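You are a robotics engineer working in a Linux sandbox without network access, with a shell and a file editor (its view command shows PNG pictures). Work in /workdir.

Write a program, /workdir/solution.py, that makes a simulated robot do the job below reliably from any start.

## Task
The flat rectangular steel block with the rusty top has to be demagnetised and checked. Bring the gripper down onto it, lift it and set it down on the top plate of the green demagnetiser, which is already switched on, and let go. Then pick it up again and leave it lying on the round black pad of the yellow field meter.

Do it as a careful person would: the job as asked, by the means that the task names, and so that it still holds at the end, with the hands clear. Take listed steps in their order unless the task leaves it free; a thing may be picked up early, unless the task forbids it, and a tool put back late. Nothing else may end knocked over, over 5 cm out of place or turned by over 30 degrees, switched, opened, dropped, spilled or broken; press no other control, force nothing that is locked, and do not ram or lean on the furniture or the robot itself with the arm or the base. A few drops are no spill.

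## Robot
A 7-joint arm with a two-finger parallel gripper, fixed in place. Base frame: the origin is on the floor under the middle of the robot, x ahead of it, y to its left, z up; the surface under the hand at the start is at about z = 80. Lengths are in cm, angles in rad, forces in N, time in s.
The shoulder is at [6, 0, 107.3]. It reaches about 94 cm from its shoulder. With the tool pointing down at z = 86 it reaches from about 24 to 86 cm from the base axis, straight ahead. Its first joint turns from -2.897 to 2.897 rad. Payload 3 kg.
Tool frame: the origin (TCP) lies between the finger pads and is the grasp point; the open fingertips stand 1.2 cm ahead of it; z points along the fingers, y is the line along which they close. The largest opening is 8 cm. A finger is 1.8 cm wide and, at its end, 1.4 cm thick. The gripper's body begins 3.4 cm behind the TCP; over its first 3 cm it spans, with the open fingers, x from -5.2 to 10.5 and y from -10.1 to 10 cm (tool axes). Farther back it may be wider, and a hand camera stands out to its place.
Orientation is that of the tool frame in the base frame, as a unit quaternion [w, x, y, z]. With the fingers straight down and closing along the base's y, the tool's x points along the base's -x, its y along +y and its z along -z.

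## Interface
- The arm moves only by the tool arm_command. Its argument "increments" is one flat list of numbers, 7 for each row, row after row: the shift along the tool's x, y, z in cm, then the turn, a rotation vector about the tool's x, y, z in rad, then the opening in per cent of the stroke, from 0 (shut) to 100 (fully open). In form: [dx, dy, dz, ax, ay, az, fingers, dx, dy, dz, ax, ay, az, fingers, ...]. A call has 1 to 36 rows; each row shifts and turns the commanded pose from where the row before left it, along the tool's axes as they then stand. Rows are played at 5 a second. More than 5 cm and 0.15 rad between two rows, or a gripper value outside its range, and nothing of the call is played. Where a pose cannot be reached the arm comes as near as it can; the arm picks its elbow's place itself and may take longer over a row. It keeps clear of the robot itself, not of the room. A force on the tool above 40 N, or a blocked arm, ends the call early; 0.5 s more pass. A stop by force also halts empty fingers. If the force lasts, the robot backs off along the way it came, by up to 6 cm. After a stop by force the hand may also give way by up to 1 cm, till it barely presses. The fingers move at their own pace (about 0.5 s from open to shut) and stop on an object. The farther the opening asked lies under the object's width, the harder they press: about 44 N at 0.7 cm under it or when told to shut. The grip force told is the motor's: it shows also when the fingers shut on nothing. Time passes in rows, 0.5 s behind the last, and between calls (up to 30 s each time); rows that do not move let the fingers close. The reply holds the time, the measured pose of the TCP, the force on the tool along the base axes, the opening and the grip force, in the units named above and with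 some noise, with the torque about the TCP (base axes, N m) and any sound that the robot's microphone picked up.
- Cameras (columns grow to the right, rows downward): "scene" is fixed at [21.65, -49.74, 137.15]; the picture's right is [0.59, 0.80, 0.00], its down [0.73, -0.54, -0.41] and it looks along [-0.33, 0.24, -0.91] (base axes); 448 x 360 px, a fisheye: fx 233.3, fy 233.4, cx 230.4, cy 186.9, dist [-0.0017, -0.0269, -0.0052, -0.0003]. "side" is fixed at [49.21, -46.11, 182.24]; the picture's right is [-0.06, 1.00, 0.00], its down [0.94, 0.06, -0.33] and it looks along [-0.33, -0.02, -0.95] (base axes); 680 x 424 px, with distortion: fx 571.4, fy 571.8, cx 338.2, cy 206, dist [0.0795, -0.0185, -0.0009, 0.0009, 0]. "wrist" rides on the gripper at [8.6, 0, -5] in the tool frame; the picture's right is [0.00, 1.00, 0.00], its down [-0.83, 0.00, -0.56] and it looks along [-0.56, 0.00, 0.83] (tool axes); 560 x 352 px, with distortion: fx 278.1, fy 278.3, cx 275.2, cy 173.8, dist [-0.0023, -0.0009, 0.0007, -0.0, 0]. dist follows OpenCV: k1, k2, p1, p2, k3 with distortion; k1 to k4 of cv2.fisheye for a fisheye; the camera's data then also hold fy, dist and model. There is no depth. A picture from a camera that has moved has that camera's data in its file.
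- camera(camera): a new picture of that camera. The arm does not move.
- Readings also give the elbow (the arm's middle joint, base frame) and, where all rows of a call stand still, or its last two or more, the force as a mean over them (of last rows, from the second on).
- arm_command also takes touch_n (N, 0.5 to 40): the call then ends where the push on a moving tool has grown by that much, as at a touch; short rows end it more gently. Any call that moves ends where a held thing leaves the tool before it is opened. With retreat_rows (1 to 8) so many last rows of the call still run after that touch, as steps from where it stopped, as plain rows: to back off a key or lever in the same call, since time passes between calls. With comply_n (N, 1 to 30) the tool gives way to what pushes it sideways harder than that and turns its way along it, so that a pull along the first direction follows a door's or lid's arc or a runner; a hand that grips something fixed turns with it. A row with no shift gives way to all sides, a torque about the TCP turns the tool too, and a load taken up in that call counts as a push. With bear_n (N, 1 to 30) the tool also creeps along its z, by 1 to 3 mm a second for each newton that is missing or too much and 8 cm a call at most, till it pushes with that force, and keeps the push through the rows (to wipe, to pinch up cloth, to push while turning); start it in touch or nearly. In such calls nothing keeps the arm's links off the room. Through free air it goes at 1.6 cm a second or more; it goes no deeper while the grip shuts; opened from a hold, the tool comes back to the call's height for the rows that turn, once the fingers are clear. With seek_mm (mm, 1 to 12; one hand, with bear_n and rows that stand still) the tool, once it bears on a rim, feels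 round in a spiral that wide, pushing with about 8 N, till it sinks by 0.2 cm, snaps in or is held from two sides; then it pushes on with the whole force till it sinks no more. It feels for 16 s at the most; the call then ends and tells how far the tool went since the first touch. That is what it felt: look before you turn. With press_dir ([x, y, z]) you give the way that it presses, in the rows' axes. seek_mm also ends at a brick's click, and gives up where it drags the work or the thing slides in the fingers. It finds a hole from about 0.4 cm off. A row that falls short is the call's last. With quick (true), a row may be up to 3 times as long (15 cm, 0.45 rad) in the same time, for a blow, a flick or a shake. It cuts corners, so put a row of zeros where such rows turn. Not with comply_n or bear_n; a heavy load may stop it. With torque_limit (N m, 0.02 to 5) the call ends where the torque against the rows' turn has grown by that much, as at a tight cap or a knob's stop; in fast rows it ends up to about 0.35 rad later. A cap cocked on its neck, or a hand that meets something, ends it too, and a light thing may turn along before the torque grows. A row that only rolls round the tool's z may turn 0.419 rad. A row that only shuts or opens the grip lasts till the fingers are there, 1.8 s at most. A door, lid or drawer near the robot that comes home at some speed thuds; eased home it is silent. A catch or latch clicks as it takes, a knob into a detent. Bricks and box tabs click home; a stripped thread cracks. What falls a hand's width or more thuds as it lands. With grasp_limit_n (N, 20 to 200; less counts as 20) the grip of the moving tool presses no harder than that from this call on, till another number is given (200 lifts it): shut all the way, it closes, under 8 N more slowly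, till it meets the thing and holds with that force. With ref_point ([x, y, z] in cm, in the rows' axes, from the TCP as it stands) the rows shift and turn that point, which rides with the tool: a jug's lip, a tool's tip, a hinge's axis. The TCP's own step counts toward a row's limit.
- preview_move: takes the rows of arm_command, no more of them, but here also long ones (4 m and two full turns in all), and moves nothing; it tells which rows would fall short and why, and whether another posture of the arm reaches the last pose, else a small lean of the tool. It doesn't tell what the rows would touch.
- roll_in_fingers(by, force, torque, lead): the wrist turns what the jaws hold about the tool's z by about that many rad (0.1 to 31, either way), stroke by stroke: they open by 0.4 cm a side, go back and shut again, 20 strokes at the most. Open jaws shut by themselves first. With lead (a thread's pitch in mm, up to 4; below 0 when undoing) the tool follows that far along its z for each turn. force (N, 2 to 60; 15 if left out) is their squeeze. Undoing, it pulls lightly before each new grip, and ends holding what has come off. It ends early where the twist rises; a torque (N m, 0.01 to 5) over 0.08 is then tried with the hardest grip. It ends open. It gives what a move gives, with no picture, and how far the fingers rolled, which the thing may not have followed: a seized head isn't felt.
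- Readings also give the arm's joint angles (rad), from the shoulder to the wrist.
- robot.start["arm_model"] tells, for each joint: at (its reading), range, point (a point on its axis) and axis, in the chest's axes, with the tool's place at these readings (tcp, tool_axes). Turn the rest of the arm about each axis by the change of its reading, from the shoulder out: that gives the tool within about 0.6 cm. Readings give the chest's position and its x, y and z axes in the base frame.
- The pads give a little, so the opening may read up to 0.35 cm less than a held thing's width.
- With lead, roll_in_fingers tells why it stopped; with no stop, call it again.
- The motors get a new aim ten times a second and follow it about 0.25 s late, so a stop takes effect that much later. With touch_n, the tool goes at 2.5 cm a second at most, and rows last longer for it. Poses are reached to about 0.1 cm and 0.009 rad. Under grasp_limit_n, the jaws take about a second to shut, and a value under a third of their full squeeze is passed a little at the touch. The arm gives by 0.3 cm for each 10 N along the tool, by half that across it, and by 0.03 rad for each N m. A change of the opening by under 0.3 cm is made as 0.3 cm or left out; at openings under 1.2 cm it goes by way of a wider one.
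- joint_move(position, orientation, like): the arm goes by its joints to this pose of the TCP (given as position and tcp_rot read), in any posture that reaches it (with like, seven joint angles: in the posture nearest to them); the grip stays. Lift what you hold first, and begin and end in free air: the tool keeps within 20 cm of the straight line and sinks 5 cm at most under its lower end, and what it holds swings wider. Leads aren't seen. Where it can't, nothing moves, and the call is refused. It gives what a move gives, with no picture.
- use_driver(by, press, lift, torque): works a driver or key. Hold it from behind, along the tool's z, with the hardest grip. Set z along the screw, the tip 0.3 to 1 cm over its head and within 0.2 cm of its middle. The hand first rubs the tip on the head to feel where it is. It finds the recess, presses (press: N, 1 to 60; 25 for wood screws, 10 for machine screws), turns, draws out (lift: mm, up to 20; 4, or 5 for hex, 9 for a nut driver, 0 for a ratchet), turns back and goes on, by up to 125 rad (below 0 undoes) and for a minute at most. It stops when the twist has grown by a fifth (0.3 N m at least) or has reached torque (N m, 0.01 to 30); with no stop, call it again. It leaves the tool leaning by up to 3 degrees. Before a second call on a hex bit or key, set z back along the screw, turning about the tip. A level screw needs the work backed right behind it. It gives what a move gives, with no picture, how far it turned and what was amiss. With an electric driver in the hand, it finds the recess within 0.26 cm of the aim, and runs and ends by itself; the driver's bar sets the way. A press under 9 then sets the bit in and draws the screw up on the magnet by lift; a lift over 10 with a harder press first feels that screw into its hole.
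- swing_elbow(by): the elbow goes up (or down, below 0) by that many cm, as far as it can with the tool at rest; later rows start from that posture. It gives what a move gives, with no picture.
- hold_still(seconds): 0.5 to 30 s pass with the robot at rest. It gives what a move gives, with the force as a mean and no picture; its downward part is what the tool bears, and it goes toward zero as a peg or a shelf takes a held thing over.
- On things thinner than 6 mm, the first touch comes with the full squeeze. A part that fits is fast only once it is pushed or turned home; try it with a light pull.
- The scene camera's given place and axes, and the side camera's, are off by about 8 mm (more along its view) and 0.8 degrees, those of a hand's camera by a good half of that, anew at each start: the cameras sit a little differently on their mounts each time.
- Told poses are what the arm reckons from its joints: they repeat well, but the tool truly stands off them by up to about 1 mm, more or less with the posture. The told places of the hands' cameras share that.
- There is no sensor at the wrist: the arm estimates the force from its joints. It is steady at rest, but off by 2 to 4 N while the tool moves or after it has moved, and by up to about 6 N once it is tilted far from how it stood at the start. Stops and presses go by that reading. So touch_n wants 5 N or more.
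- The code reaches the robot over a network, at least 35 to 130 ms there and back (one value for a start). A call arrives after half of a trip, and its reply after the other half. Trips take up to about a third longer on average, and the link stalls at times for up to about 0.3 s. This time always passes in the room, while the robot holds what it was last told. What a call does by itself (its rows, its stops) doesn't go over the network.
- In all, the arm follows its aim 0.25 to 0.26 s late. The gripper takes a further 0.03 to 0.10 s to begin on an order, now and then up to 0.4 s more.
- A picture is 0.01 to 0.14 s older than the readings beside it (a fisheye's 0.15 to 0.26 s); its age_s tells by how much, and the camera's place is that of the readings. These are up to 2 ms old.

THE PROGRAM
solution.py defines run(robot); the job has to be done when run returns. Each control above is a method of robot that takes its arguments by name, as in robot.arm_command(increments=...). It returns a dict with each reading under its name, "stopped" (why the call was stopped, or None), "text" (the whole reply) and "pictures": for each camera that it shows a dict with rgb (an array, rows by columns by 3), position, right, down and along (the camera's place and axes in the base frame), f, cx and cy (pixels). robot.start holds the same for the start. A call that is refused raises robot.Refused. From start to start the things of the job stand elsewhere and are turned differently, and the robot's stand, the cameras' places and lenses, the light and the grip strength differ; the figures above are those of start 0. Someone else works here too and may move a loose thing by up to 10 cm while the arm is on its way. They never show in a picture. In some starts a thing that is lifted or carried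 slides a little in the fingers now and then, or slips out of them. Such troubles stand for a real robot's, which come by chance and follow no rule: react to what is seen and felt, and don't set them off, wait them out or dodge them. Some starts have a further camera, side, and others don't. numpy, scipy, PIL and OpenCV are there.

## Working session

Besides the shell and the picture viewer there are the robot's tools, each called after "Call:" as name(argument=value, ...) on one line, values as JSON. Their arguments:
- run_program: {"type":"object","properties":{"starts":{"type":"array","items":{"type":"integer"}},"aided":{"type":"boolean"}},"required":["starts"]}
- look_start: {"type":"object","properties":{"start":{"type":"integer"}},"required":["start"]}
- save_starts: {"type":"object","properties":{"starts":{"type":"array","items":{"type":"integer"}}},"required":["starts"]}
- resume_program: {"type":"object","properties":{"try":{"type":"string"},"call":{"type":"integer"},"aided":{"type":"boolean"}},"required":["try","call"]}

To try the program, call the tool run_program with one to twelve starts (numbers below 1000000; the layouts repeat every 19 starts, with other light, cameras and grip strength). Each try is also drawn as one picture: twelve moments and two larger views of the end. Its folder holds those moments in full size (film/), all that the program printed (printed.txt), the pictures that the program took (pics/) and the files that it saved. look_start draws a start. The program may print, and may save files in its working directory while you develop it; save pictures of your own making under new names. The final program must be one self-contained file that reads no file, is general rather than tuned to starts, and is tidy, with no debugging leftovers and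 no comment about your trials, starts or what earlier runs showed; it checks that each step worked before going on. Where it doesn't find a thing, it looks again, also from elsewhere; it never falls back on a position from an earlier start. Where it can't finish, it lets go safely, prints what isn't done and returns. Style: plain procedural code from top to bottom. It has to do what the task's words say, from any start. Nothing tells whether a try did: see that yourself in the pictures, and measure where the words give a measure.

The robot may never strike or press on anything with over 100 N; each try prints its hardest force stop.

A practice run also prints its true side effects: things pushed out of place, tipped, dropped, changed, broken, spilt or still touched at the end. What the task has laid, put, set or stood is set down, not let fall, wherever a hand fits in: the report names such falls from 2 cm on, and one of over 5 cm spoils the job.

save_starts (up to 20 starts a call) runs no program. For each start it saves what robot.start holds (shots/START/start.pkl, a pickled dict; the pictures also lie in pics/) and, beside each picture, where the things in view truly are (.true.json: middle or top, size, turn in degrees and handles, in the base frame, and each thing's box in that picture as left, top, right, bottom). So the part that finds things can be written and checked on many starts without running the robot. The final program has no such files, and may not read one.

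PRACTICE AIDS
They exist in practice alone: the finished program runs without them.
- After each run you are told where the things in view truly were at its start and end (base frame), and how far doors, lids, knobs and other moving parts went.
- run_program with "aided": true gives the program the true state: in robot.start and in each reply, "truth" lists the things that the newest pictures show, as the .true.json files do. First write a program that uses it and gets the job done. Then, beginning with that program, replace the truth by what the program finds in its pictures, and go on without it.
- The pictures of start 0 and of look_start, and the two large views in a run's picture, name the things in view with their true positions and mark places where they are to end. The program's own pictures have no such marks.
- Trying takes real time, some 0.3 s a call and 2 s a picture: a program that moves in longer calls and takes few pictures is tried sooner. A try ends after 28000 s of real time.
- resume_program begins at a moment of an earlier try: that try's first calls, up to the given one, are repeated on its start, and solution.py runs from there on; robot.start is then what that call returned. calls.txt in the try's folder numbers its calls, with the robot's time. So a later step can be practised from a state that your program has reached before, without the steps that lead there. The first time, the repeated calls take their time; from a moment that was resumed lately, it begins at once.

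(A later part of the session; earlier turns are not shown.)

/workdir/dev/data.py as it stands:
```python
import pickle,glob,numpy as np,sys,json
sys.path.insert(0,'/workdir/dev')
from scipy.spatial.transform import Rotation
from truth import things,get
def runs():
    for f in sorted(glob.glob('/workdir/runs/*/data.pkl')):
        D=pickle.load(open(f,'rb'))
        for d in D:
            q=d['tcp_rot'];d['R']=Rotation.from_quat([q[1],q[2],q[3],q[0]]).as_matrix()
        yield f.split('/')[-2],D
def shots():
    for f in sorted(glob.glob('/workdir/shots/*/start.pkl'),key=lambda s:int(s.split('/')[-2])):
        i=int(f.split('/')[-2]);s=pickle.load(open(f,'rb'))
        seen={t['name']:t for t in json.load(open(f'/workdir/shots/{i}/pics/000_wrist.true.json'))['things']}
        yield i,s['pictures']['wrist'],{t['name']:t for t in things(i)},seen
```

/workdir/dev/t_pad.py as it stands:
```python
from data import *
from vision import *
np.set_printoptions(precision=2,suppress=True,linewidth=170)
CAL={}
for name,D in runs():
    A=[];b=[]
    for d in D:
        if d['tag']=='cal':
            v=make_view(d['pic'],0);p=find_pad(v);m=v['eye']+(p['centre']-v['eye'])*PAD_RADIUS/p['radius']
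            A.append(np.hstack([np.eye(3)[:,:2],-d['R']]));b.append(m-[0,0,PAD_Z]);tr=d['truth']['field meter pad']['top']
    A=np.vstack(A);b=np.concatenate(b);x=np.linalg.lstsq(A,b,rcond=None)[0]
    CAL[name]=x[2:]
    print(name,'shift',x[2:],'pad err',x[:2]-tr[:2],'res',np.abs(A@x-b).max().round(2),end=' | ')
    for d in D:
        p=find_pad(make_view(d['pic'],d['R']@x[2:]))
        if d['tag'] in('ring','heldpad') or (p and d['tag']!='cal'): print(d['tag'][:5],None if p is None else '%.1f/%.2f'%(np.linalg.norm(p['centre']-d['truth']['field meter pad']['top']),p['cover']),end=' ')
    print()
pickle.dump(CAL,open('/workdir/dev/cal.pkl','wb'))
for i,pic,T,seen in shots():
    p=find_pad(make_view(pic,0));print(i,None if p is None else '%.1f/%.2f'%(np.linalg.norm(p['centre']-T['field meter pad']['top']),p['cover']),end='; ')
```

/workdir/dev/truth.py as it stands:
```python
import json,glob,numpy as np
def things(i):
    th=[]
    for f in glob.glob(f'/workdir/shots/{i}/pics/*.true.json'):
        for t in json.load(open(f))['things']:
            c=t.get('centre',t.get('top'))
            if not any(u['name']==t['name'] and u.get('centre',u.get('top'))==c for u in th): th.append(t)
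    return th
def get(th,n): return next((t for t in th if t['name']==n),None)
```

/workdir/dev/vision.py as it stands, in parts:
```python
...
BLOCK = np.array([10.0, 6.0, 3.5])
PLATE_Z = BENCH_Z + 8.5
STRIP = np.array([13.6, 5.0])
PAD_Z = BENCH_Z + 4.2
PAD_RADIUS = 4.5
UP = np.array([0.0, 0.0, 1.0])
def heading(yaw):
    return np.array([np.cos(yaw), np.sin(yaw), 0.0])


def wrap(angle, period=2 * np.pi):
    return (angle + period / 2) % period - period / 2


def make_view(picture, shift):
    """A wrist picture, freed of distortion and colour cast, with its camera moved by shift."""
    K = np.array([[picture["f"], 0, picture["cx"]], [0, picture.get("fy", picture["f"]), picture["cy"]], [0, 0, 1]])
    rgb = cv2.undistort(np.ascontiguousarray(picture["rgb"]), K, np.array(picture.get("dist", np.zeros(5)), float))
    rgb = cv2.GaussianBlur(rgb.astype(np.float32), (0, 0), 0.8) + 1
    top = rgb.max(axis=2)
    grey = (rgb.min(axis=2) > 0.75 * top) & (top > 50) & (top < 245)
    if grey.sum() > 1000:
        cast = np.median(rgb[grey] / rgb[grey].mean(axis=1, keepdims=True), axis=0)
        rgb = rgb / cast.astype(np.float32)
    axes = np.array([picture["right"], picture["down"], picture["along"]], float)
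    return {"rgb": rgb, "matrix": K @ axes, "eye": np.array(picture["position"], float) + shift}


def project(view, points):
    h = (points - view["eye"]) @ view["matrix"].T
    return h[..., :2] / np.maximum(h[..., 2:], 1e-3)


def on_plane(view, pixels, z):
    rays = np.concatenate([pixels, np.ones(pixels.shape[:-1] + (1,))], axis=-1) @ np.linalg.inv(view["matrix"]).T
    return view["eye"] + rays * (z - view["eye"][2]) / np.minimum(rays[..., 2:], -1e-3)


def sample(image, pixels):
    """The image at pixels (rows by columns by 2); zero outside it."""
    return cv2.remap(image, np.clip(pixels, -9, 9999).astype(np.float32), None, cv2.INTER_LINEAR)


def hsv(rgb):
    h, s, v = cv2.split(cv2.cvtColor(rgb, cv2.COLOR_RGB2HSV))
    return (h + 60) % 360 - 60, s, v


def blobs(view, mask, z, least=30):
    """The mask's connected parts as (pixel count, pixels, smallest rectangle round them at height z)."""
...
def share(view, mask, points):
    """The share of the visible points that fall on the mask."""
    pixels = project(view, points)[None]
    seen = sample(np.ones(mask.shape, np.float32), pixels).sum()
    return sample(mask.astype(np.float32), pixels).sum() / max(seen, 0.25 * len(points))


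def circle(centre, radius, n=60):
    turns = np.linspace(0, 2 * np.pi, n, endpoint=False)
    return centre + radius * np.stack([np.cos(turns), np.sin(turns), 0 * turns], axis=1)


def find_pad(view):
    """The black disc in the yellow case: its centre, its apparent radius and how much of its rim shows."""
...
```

```bash
cd /workdir/dev; cat >> vision.py <<'E'


def find_plate(view):
    """The top plate, told by the brown strip across its middle and the green case in front of it."""
    h, s, v = hsv(view["rgb"])
    green = (h > 120) & (h < 185) & (s > 0.25)
    brown = ndimage.binary_opening((h > 25) & (h < 60) & (s > 0.5) & (v > 25), iterations=2)
    steel = s < 0.3
    for strip in blobs(view, brown, PLATE_Z, 100):
        if np.any(np.abs(strip["size"] / STRIP - 1) > 0.25):
            continue
        centre, yaw = strip["centre"], strip["yaw"]
        if heading(yaw) @ centre < 0:
            yaw += np.pi
        out, across = heading(yaw), heading(yaw + np.pi / 2)
        steps = np.linspace(-1, 1, 20)[:, None]
        flanks = np.concatenate([centre + 5 * steps * out + side * 5.5 * across for side in (-1, 1)])
        front = np.concatenate([centre - 7.6 * out + 8 * steps * across - drop * UP for drop in (0.5, 1.5, 6)])
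        if share(view, steel, flanks) > 0.6 and share(view, green, front) > 0.25:
            return {"centre": centre, "yaw": wrap(yaw), "size": strip["size"]}
    return None


def top_view(view, z, step=0.25, half=70.0):
    """The picture laid onto the level plane at z: the plane's points and their colours."""
    span = np.arange(-half, half, step)
    xs, ys = np.meshgrid(view["eye"][0] + span, view["eye"][1] + span)
    points = np.stack([xs, ys, np.full_like(xs, z)], axis=-1)
    return points, sample(view["rgb"], project(view, points))


def rust_mask(rgb):
    h, s, v = hsv(rgb)
    return (h > -5) & (h < 25) & (s > 0.2) & (s < 0.72) & (v > 35)


def rust_patches(view, z):
    """Mottled rust patches of about the block's size at height z, as (centre, yaw, size)."""
    points, rgb = top_view(view, z)
    rust = rust_mask(rgb)
    joined = cv2.morphologyEx(rust.astype(np.uint8), cv2.MORPH_CLOSE, cv2.getStructuringElement(cv2.MORPH_ELLIPSE, (7, 7)))
    joined = cv2.morphologyEx(joined, cv2.MORPH_OPEN, np.ones((3, 3), np.uint8))
    count, labels, stats, _ = cv2.connectedComponentsWithStats(joined)
    patches = []
    for i in np.nonzero((stats[:, cv2.CC_STAT_AREA] > 150) & (stats[:, cv2.CC_STAT_AREA] < 1600))[0]:
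        part = labels == i
        (x, y), (a, b), turn = cv2.minAreaRect(points[part][:, :2].astype(np.float32))
        h, s, v = hsv(rgb[part & rust][None])
        patches.append(dict(centre=np.array([x, y, z]), yaw=np.radians(turn if a >= b else turn + 90), size=np.array([max(a, b), min(a, b)]),
                            fill=(part & rust).sum() / 16 / (a * b), hue=np.median(h), sat=np.median(s), val=np.median(v)))
    return patches
E
cat > t_plate.py <<'E'
from data import *
from vision import *
np.set_printoptions(precision=1,suppress=True,linewidth=170)
CAL=pickle.load(open('cal.pkl','rb'))
def e(p,T):
    t=T['demagnetiser plate']
    return None if p is None else '%s %.0f %s'%((p['centre']-t['top'])[:2],np.degrees(wrap(p['yaw']-np.radians(t['yaw']+90))),p['size'])
G=[];B=[]
def rust(v,T,tag,name):
    b=T.get('flat steel block');z=b['centre'][2]+1.75 if b else 83.5
    hit=False
    for p in rust_patches(v,z):
        ok=b is not None and np.linalg.norm(p['centre'][:2]-b['centre'][:2])<3;hit|=ok
        (G if ok else B).append([*p['size'],p['fill'],p['hue'],p['sat'],p['val'],np.linalg.norm(p['centre'][:2]-b['centre'][:2]) if b else 99,np.hypot(*p['centre'][:2])])
    if b and not hit and tag in('hover','high','placed','start'):
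        px=project(v,np.array(b['centre']))
        if 30<px[0]<530 and 30<px[1]<320: print('MISS',name,tag,px)
for name,D in runs():
    print(name,end=' ')
    for d in D:
        v=make_view(d['pic'],d['R']@CAL[name]);p=find_plate(v)
        if d['tag'] in('ring','plate'): print(d['tag'],e(p,d['truth']),end=' | ')
        elif p and np.linalg.norm(p['centre']-d['truth']['demagnetiser plate']['top'])>2: print('FAR',d['tag'],e(p,d['truth']),end=' | ')
        if 'held' not in d['tag'] and d['tag']!='around': rust(v,d['truth'],d['tag'],name)
    print()
for i,pic,T,seen in shots():
    v=make_view(pic,0);p=find_plate(v);print(i,'-' if p is None else '%.1f'%np.linalg.norm(p['centre']-T['demagnetiser plate']['top']),end='; ');rust(v,T,'start',i)
np.set_printoptions(precision=2)
G=np.array(G);B=np.array(B);print(len(G),len(B));print(np.percentile(G,[0,3,10,50,90,100],axis=0))
print(B[(B[:,0]>6)&(B[:,0]<11)&(B[:,1]>3)&(B[:,1]<6.5)])
E
python3 t_plate.py
```

```text
005_start19 ring None | ring [0.2 1.3] 0 [13.8  5.8] | plate [-0.1  0.5] 0 [13.9  6.2] | 
005_start20 ring None | ring [-1.2  0. ] -1 [14.1  5.8] | plate [-0.7 -0. ] 0 [13.8  6.2] | 
005_start21 ring None | ring [-1.4  0.1] -1 [13.9  5.9] | plate [-0.8  0. ] -0 [13.5  6. ] | 
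005_start22 ring None | ring [-1.6 -0.2] -0 [13.6  5.9] | plate [-0.7 -0.1] -0 [13.6  6.1] | 
005_start25 ring None | ring [-2.4  0.1] 0 [13.4  5.7] | plate [-0.9 -0. ] 1 [13.3  6.1] | 
005_start27 ring None | ring [-1.8  0.9] 0 [13.9  5.8] | plate [-0.9  0. ] -0 [13.5  6.1] | 
005_start31 ring None | ring [-2.1 -0.3] -1 [12.9  5.5] | plate [-0.8 -0.1] -0 [13.4  6.1] | 
005_start32 ring None | ring [-1.2 -0.5] 0 [12.5  5.8] | plate [-0.6 -0.5] 0 [13.8  6. ] | 
005_start34 ring None | ring [-2.3 -0.3] -1 [12.7  5.7] | plate [-0.9  0.1] -0 [13.3  6. ] | 
005_start36 ring None | ring [-3.  -0.4] -0 [13.   5.5] | plate [-0.9 -0. ] -0 [13.3  6. ] | 
0 -; 1 -; 2 2.1; 3 0.3; 4 -; 5 -; 6 -; 7 0.4; 8 -; 9 0.9; 10 2.1; 11 -; 12 -; 13 1.7; 14 1.1; 15 -; 16 1.7; 17 1.2; 18 -; 38 -; 39 -; 40 0.3; 41 -; 42 1.2; 43 1.2; 44 1.2; 45 -; 46 -; 47 0.5; 48 1.4; 49 -; 50 -; 51 -; 52 0.2; 53 1.1; 54 -; 55 -; 56 1.5; 99 23
[[  3.5    3.     0.36  10.29   0.25  57.32   0.02  34.98]
 [  5.2    3.23   0.38  10.56   0.25  84.74   0.04  41.3 ]
 [  5.75   3.98   0.41  11.47   0.26  99.67   0.1   44.58]
 [  6.75   4.25   0.56  13.07   0.28 122.71   0.41  58.33]
 [  7.73   4.5    0.63  13.67   0.29 148.14   1.09  86.74]
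 [  8.     4.62   0.72  13.88   0.31 179.9    2.5   88.56]]
[[ 10.83   4.23   0.4   23.52   0.21 134.48  54.83 101.69]
 [ 10.98   3.47   0.39  24.12   0.22 138.5   67.79 101.8 ]
 [ 10.25   5.25   0.61  23.94   0.25 169.97  54.04 113.29]
 [  8.5    3.75   0.83  23.31   0.24 151.19  51.59 109.29]
 [  7.96   3.16   0.67  23.     0.27 110.57  73.14 115.71]]
```

```bash
cd /workdir/dev; cat > v1.py <<'E'
from data import *
from vision import *
CAL=pickle.load(open('cal.pkl','rb'))
rows=[];r2=[];r3=[]
for name,D in runs():
    d=[d for d in D if d['tag']=='hover'][-2];d=[d for d in D if d['tag']=='hover' and d['truth']['flat steel block']['centre'][2]<83][-1]
    d2=[d for d in D if d['tag']=='placed'][0]
    for dd,out in ((d,rows),(d2,r2)):
        v=make_view(dd['pic'],dd['R']@CAL[name]);b=dd['truth']['flat steel block'];c=np.array(b['centre'])+[0,0,1.75];y=np.radians(b['yaw'])
        if heading(y)@dd['R'][:,0]>0: y+=np.pi
        a,bb=np.meshgrid(np.arange(-4,4,0.05),np.arange(-6,6,0.05))
        im=sample(v['rgb'],project(v,c+bb[...,None]*heading(y)+a[...,None]*heading(y+np.pi/2)))
        im=np.clip(im,0,255).astype(np.uint8)
        for x,yy in((20,20),(140,20),(20,220),(140,220)): cv2.circle(im,(x,yy),2,(0,255,0),-1)
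        out.append(im[...,::-1])
    dd=[d for d in D if d['tag']=='plate'][0];v=make_view(dd['pic'],dd['R']@CAL[name]);t=dd['truth']['demagnetiser plate'];c=np.array(t['top']);y=np.radians(t['yaw']+90)
    a,bb=np.meshgrid(np.arange(-6,6,0.075),np.arange(-9,9,0.075))
    im=np.clip(sample(v['rgb'],project(v,c+bb[...,None]*heading(y)+a[...,None]*heading(y+np.pi/2))),0,255).astype(np.uint8)
    for x,yy in((40,29),(120,29),(40,211),(120,211)): cv2.circle(im,(x,yy),2,(255,0,0),-1)
    r3.append(im[:240,:160,::-1])
cv2.imwrite('a.png',np.vstack([np.hstack(rows),np.hstack(r2),np.hstack(r3)]))
E
python3 v1.py
```

```text
Traceback (most recent call last):
  File "/workdir/dev/v1.py", line 6, in <module>
    d=[d for d in D if d['tag']=='hover'][-2];d=[d for d in D if d['tag']=='hover' and d['truth']['flat steel block']['centre'][2]<83][-1]
                                                                                       ~~~~~~~~~~^^^^^^^^^^^^^^^^^^^^
KeyError: 'flat steel block'
```

View /workdir/dev/a.png

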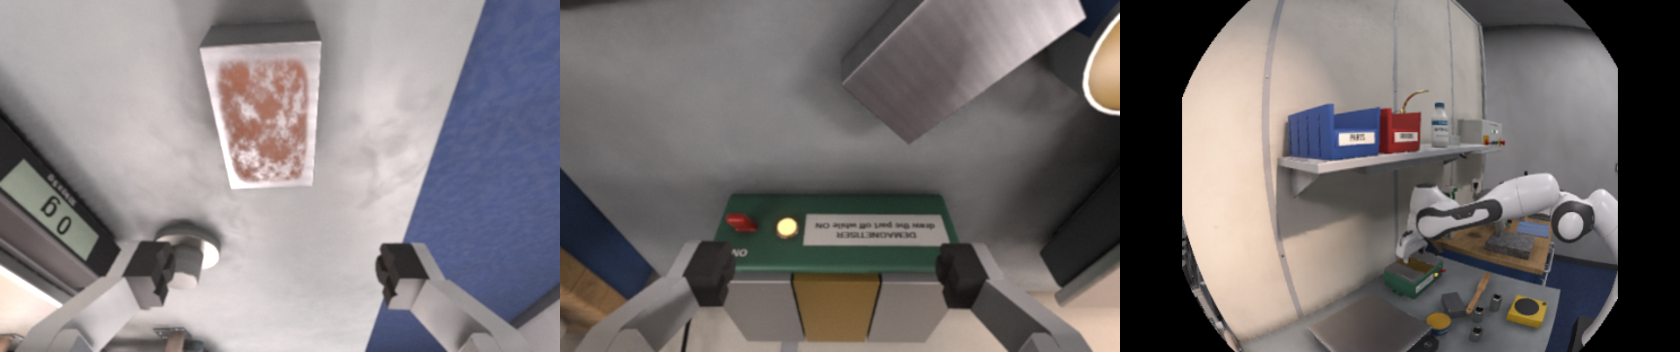

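```bash
cd /workdir/dev; sed -i "s/d=\[d for d in D if d\['tag'\]=='hover'\]\[-2\];//; s/if d\['tag'\]=='hover' and d/if d['tag']=='hover' and 'flat steel block' in d['truth'] and d/" v1.py; python3 v1.py
```

```text
(no output)
```

View /workdir/dev/a.png

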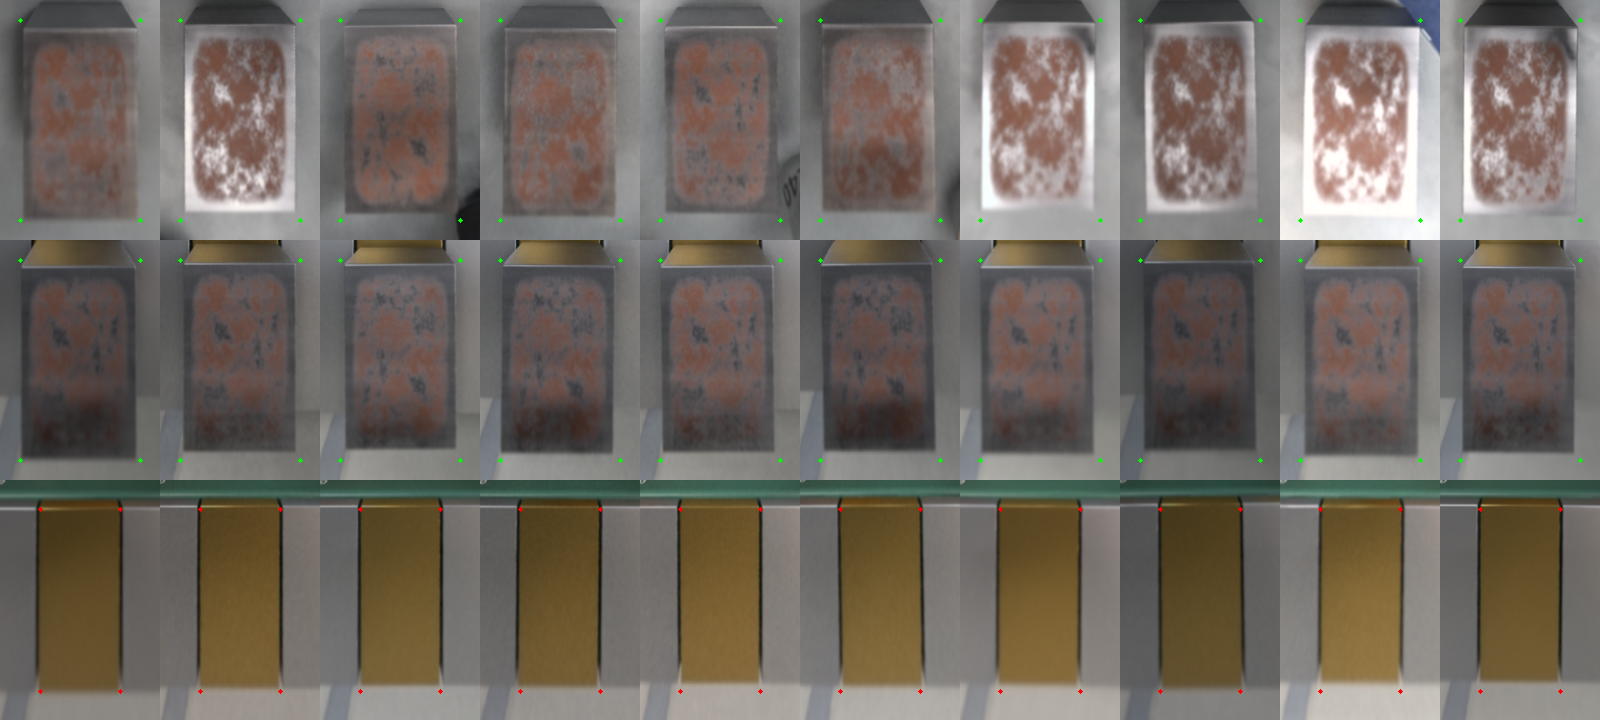

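```bash
cd /workdir/dev; python3 - <<'E'
s=open('vision.py').read()
s=s.replace('''    return {"rgb": rgb, "matrix"''','''    tone = np.log(rgb + 20)
    slopes = [cv2.Sobel(tone, cv2.CV_32F, dx, 1 - dx) / 8 for dx in (1, 0)]
    return {"rgb": rgb, "slopes": slopes, "matrix"''')
s+='''

def box_edges(view, centre, axes, size, n=12):
    """Points along the box's edges that face the camera, in the box's own axes (edges by n by 3)."""
    eye = (view["eye"] - centre) @ axes
    edges = []
    for along in range(3):
        a, b = (along + 1) % 3, (along + 2) % 3
        for sa in (-1, 1):
            for sb in (-1, 1):
                if sa * eye[a] > size[a] / 2 + 0.5 or sb * eye[b] > size[b] / 2 + 0.5:
                    points = np.zeros((n, 3))
                    points[:, along] = np.linspace(-0.45, 0.45, n) * size[along]
                    points[:, a], points[:, b] = sa * size[a] / 2, sb * size[b] / 2
                    edges.append(points)
    return np.array(edges)


def edge_strengths(view, edges, centres, axes):
    """For each of many poses, how clearly each half of each edge shows in the picture."""
    poses, (count, n, _) = len(centres), edges.shape
    pixels = project(view, centres[:, None] + edges.reshape(-1, 3) @ axes.transpose(0, 2, 1))
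    gx, gy = (sample(slope, pixels).reshape(poses, count, 2, n // 2, 3).mean(axis=3) for slope in view["slopes"])
    pixels = pixels.reshape(poses, count, n, 2)
    line = pixels[:, :, -1] - pixels[:, :, 0]
    length = np.linalg.norm(line, axis=-1) + 1e-6
    line = (line / length[..., None])[:, :, None, None]
    return np.linalg.norm(gx * line[..., 1] - gy * line[..., 0], axis=-1), length
'''
open('vision.py','w').write(s)
E
cat > t_size.py <<'E'
from data import *
from vision import *
CAL=pickle.load(open('cal.pkl','rb'))
V=[]
for name,D in runs():
    for d in D:
        if d['tag'] in('hover','placed','around','high','held') and 'flat steel block' in d['truth']:
            b=d['truth']['flat steel block'];y=np.radians(b['yaw'])
            if heading(y)@d['R'][:,0]>0: y+=np.pi
            V.append((d['tag'],make_view(d['pic'],d['R']@CAL[name]),np.array(b['centre'])+[0,0,0.05],Rotation.from_euler('z',y).as_matrix()))
t=np.linspace(-.4,.4,12)
def prof(tags,f,rng):
    out=[]
    for x in rng:
        e=f(x)[None];out.append(np.mean([np.sqrt(edge_strengths(v,e,c[None],R[None])[0]).mean() for tg,v,c,R in V if tg in tags]))
    return '%.2f (%.2f)'%(rng[np.argmax(out)],max(out))
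P=lambda x,y,z:np.stack(np.broadcast_arrays(x,y,z),1)
r=np.arange
for tags in(('hover','placed'),('high',),('around','held')):
    print(tags,'near top x',prof(tags,lambda x:P(-x,5*t,1.75),r(4.3,5.3,.03)),'far top x',prof(tags,lambda x:P(x,5*t,1.75),r(4.3,5.3,.03)),'near bottom x',prof(tags,lambda x:P(-x,5*t,-1.75),r(4.3,5.3,.03)),
     'side y',prof(tags,lambda y:P(9*t,y,1.75),r(2.5,3.3,.03)),prof(tags,lambda y:P(9*t,-y,1.75),r(2.5,3.3,.03)),'vert y',prof(tags,lambda y:P(-4.7,y,3*t),r(2.5,3.3,.03)))
E
python3 t_size.py
```

```text
('hover', 'placed') near top x 4.78 (0.34) far top x 4.51 (0.40) near bottom x 4.69 (0.24) side y 2.71 (0.27) 2.83 (0.28) vert y 2.86 (0.26)
('high',) near top x 4.78 (0.41) far top x 4.87 (0.26) near bottom x 4.30 (0.33) side y 2.89 (0.36) 2.89 (0.41) vert y 2.86 (0.31)
('around', 'held') near top x 5.17 (0.19) far top x 4.81 (0.00) near bottom x 4.81 (0.21) side y 2.50 (0.07) 2.56 (0.08) vert y 2.86 (0.19)
```

```bash
cd /workdir/dev; cat > t_rad.py <<'E'
from data import *
from vision import *
np.set_printoptions(precision=2,suppress=True,linewidth=170)
obs=[];names=[]
for k,(name,D) in enumerate(runs()):
    names.append(name)
    for d in D:
        v=make_view(d['pic'],0);p=find_pad(v)
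        if p and p['cover']>0.95:
            obs.append((k,d,project(v,circle(p['centre'],p['radius'],8)),np.array(d['truth']['field meter pad']['top']),v))
def res(x,prior=True):
    out=[]
    for k,d,px,c,v in obs:
        t,w=x[2+6*k:5+6*k],x[5+6*k:8+6*k]
        vv=dict(eye=v['eye']+d['R']@t,matrix=v['matrix']@Rotation.from_rotvec(d['R']@w).as_matrix().T)
        P=on_plane(vv,px,PAD_Z+x[1]);out+=list((np.linalg.norm((P-c)[:,:2],axis=1)-x[0])/0.07)
    y=x[2:].reshape(-1,6);return np.r_[out,(y/[.45,.45,.6,.008,.008,.008]).ravel()]
f=least_squares(res,np.r_[4.5,0,np.zeros(6*len(names))]);print(f.x[:2],np.std(f.fun),len(obs));y=f.x[2:].reshape(-1,6);y[:,3:]*=57.3;print(y,y.mean(0))
E
python3 t_rad.py
```

```text
[ 4.64 -0.04] 0.521297769058708 42
[[ 0.42  0.02  0.2  -0.01 -0.1  -0.04]
 [ 0.02 -0.36  0.14  0.11  0.02  0.06]
 [-0.29  0.28 -0.03  0.02 -0.08 -0.01]
 [-0.46  0.21  0.5  -0.2   0.01 -0.36]
 [ 0.27 -0.18  0.09 -0.03 -0.23 -0.08]
 [ 0.83  0.01  0.04  0.7  -0.03  0.61]
 [ 0.04  0.03 -0.96  0.05 -0.3   0.02]
 [-0.08  0.01  0.02  0.04  0.49  0.7 ]
 [ 0.44 -0.01 -0.35 -0.15 -0.59 -0.39]
 [-0.47 -0.01  0.54  0.09 -0.7  -0.22]] [ 0.07  0.    0.02  0.06 -0.15  0.03]
```

```bash
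cd /workdir/dev; sed -i 's/^PAD_RADIUS = 4.5/PAD_RADIUS = 4.64/' vision.py; python3 t_pad.py | cut -c1-80 | head -10; python3 t_size.py; python3 t_plate.py | head -10 | cut -d'|' -f3
```

```text
005_start19 shift [ 0.33 -0.02  0.16] pad err [-0.06 -0.07] res 0.03 | ring 0.0/
005_start20 shift [-0.   -0.43  0.11] pad err [ 0.03 -0.02] res 0.02 | ring None
005_start21 shift [-0.32  0.26 -0.08] pad err [ 0.   -0.02] res 0.03 | ring None
005_start22 shift [-0.51  0.31  0.49] pad err [ 0.05 -0.02] res 0.04 | ring 0.2/
005_start25 shift [ 0.17 -0.23 -0.01] pad err [ 0.06 -0.09] res 0.01 | ring None
005_start27 shift [ 0.79 -0.31  0.01] pad err [ 0.03 -0.  ] res 0.03 | ring 0.8/
005_start31 shift [-0.1  -0.05 -1.06] pad err [ 0.06 -0.09] res 0.04 | ring 0.2/
005_start32 shift [ 0.04 -0.12  0.11] pad err [ 0.   -0.01] res 0.02 | ring None
005_start34 shift [ 0.24  0.09 -0.49] pad err [ 0.02 -0.  ] res 0.04 | ring 0.3/
005_start36 shift [-0.66 -0.03  0.46] pad err [-0.07 -0.03] res 0.03 | ring 0.4/
('hover', 'placed') near top x 4.84 (0.34) far top x 4.96 (0.42) near bottom x 4.87 (0.24) side y 2.86 (0.27) 3.01 (0.28) vert y 3.04 (0.24)
('high',) near top x 4.96 (0.41) far top x 4.93 (0.26) near bottom x 4.30 (0.34) side y 2.95 (0.36) 2.98 (0.42) vert y 3.01 (0.29)
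('around', 'held') near top x 4.78 (0.22) far top x 4.30 (0.01) near bottom x 4.81 (0.21) side y 2.95 (0.10) 3.13 (0.11) vert y 3.07 (0.20)
 plate None 
 plate None 
 plate [-0.5  0. ] -0 [14.1  6.2] 
 plate None 
 plate None 
 plate None 
 plate None 
 plate None 
 plate None 
 plate None 
```

```bash
cd /workdir/dev; python3 - <<'E'
s=open('vision.py').read()
s=s.replace("STRIP = np.array([13.6, 5.0])","STRIP = np.array([13.8, 6.0])")
s=s.replace("(h > -5) & (h < 25) & (s > 0.2) & (s < 0.72) & (v > 35)","(h > -5) & (h < 21) & (s > 0.14) & (s < 0.55) & (v > 30)")
s+='''

def fit_block(views, centre, axes, spread, rounds=9):
    """The block's pose near a guess, from its edges; spread says how far it may shift and turn in its own axes."""
    random = np.random.default_rng(0)
    edges = [box_edges(view, centre, axes, BLOCK - 0.1) for view in views]
    spread = np.array(spread, float)
    best, width = np.zeros((1, 6)), 1.0
    for _ in range(rounds):
        moves = np.concatenate([best, best[random.integers(len(best), size=700)] + width * spread * random.normal(size=(700, 6))])
        centres = centre + moves[:, :3] @ axes.T
        turned = axes @ Rotation.from_rotvec(moves[:, 3:]).as_matrix()
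        scores, shown = 0.0, []
        for view, points in zip(views, edges):
            strength, length = edge_strengths(view, points, centres, turned)
            weight = np.sqrt(length.mean(axis=0))
            scores = scores + np.sqrt(np.minimum(strength, 0.2)).mean(axis=2) @ weight / weight.sum() / len(views)
            shown.append((strength > 0.02).mean(axis=2) @ weight / weight.sum())
        order = np.argsort(-scores)[:25]
        best, width = moves[order], width * 0.68
    i = order[0]
    return {"centre": centres[i], "axes": turned[i], "score": scores[i], "shown": np.mean(shown, axis=0)[i]}
'''
open('vision.py','w').write(s)
E
python3 t_plate.py | cut -c1-150; cat > t_blk.py <<'E'
from data import *
from vision import *
import collections,time
np.set_printoptions(precision=2,suppress=True,linewidth=170)
CAL=pickle.load(open('cal.pkl','rb'));E=collections.defaultdict(list)
for name,D in runs():
    for d in D:
        if 'flat steel block' not in d['truth']: continue
        b=d['truth']['flat steel block'];y=np.radians(b['yaw']);c=np.array(b['centre'])+[0,0,.05]
        if heading(y)@d['R'][:,0]>0: y+=np.pi
        v=make_view(d['pic'],d['R']@CAL[name]);t0=time.time()
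        if d['tag'] in('hover','placed','high','ring','lost'):
            P=[p for p in rust_patches(v,c[2]+1.75) if np.linalg.norm(p['centre'][:2]-c[:2])<3]
            if not P: continue
            p=max(P,key=lambda p:p['size'].prod())
            f=fit_block([v],p['centre']-1.75*UP,Rotation.from_euler('z',p['yaw']).as_matrix(),[.6,.35,0,0,0,.06])
        elif d['tag'] in('around','held','heldpad','heldlow'):
            f=fit_block([v],np.array(d['position'])-[0,0,.25],Rotation.from_euler('z',y).as_matrix(),[.5,.4,0,0,0,.04] if d['tag']=='around' else [.4,.1,.4,0,.08,.01])
        else: continue
        e=f['centre']-c;ey=wrap(np.arctan2(f['axes'][1,0],f['axes'][0,0])-y,np.pi)
        E[d['tag']].append([e@heading(y),e@heading(y+np.pi/2),e[2],np.degrees(ey),np.degrees(np.arccos(f['axes'][2,2])),f['score'],f['shown'],time.time()-t0])
for k,e in E.items(): print(k,len(e),'min',np.min(e,0),'\n      med',np.median(e,0),'\n      max',np.max(e,0))
E
python3 t_blk.py
```

```text
005_start19 ring None | ring [0.  0.5] 0 [14.1  5.9] | plate [-0.1  0.2] 0 [14.5  6.4] | 
005_start20 ring None | ring [-0.6 -0. ] -1 [14.4  5.9] | plate [-0.3 -0. ] 0 [14.3  6.4] | 
005_start21 ring None | ring [-0.8 -0. ] -1 [14.2  6. ] | plate [-0.5  0. ] -0 [14.1  6.2] | 
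005_start22 ring None | ring [-0.8 -0.2] -0 [13.9  6. ] | plate [-0.4 -0.1] -0 [14.2  6.3] | 
005_start25 ring None | ring [-1.7  0. ] 0 [13.7  5.8] | plate [-0.5 -0. ] 1 [13.8  6.3] | 
005_start27 ring None | ring [-1.   0.8] 0 [14.2  5.9] | plate [-0.6  0. ] -0 [14.1  6.4] | 
005_start31 ring None | ring [-1.3 -0.3] -1 [13.1  5.6] | plate [-0.5 -0.1] -0 [13.9  6.4] | 
ring 16 min [-0.52 -0.74  0.   -2.05  0.    0.3   0.9   0.09] 
      med [-0.01 -0.13  0.    0.12  0.    0.38  1.    0.11] 
      max [0.46 0.44 0.   0.74 0.   0.43 1.   0.14]
high 11 min [-0.16 -0.1   0.   -1.51   nan  0.29  0.89  0.09] 
      med [ 0.07  0.    0.   -0.19   nan  0.35  1.    0.09] 
      max [0.18 0.05 0.   1.25  nan 0.41 1.   0.09]
hover 26 min [-0.12 -0.22  0.   -1.09  0.    0.28  0.88  0.09] 
      med [ 0.09 -0.05  0.    0.16  0.    0.36  1.    0.09] 
      max [0.23 1.07 0.   1.25 0.   0.4  1.   0.11]
around 22 min [-0.15 -0.32 -0.13 -1.     nan  0.16  0.37  0.07] 
      med [ 0.1  -0.08  0.    0.12   nan  0.22  0.63  0.07] 
      max [0.68 0.39 0.12 8.79  nan 0.29 0.87 0.08]
held 21 min [-0.18 -0.27 -0.15 -0.81  0.01  0.24  0.55  0.07] 
      med [ 0.09 -0.05 -0.02 -0.09  0.56  0.29  0.74  0.07] 
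      max [0.54 0.07 2.97 0.96 7.75 0.35 0.87 0.08]
heldlow 19 min [-0.19 -0.27 -0.14 -1.12  0.01  0.26  0.66  0.07] 
      med [ 0.07 -0.07 -0.05 -0.08  0.6   0.28  0.74  0.07] 
      max [0.25 0.05 0.09 1.36 1.89 0.33 0.87 0.08]
placed 19 min [-0.07 -0.19  0.   -0.59   nan  0.3   0.92  0.09] 
      med [ 0.08 -0.06  0.    0.17   nan  0.37  1.    0.09] 
      max [0.19 0.04 0.   0.88  nan 0.4  1.   0.1 ]
heldpad 9 min [-0.18 -0.21 -0.14 -0.52  0.31  0.25  0.69  0.07] 
      med [ 0.08 -0.05 -0.07  0.4   0.66  0.27  0.72  0.07] 
      max [0.17 0.06 0.06 1.04 1.14 0.29 0.75 0.08]
lost 2 min [-0.08 -0.12  0.   -0.63  0.    0.38  1.    0.09] 
      med [-0.03 -0.1   0.    0.25  0.    0.39  1.    0.09] 
      max [ 0.02 -0.07  0.    1.14  0.    0.41  1.    0.1 ]Traceback (most recent call last):
  File "/workdir/dev/t_plate.py", line 23, in <module>
    elif p and np.linalg.norm(p['centre']-d['truth']['demagnetiser plate']['top'])>2: print('FAR',d['tag'],e(p,d['truth']),end=' | ')
                                          ~~~~~~~~~~^^^^^^^^^^^^^^^^^^^^^^
KeyError: 'demagnetiser plate'
/workdir/dev/t_blk.py:21: RuntimeWarning: invalid value encountered in arccos
  E[d['tag']].append([e@heading(y),e@heading(y+np.pi/2),e[2],np.degrees(ey),np.degrees(np.arccos(f['axes'][2,2])),f['score'],f['shown'],time.time()-t0])
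```

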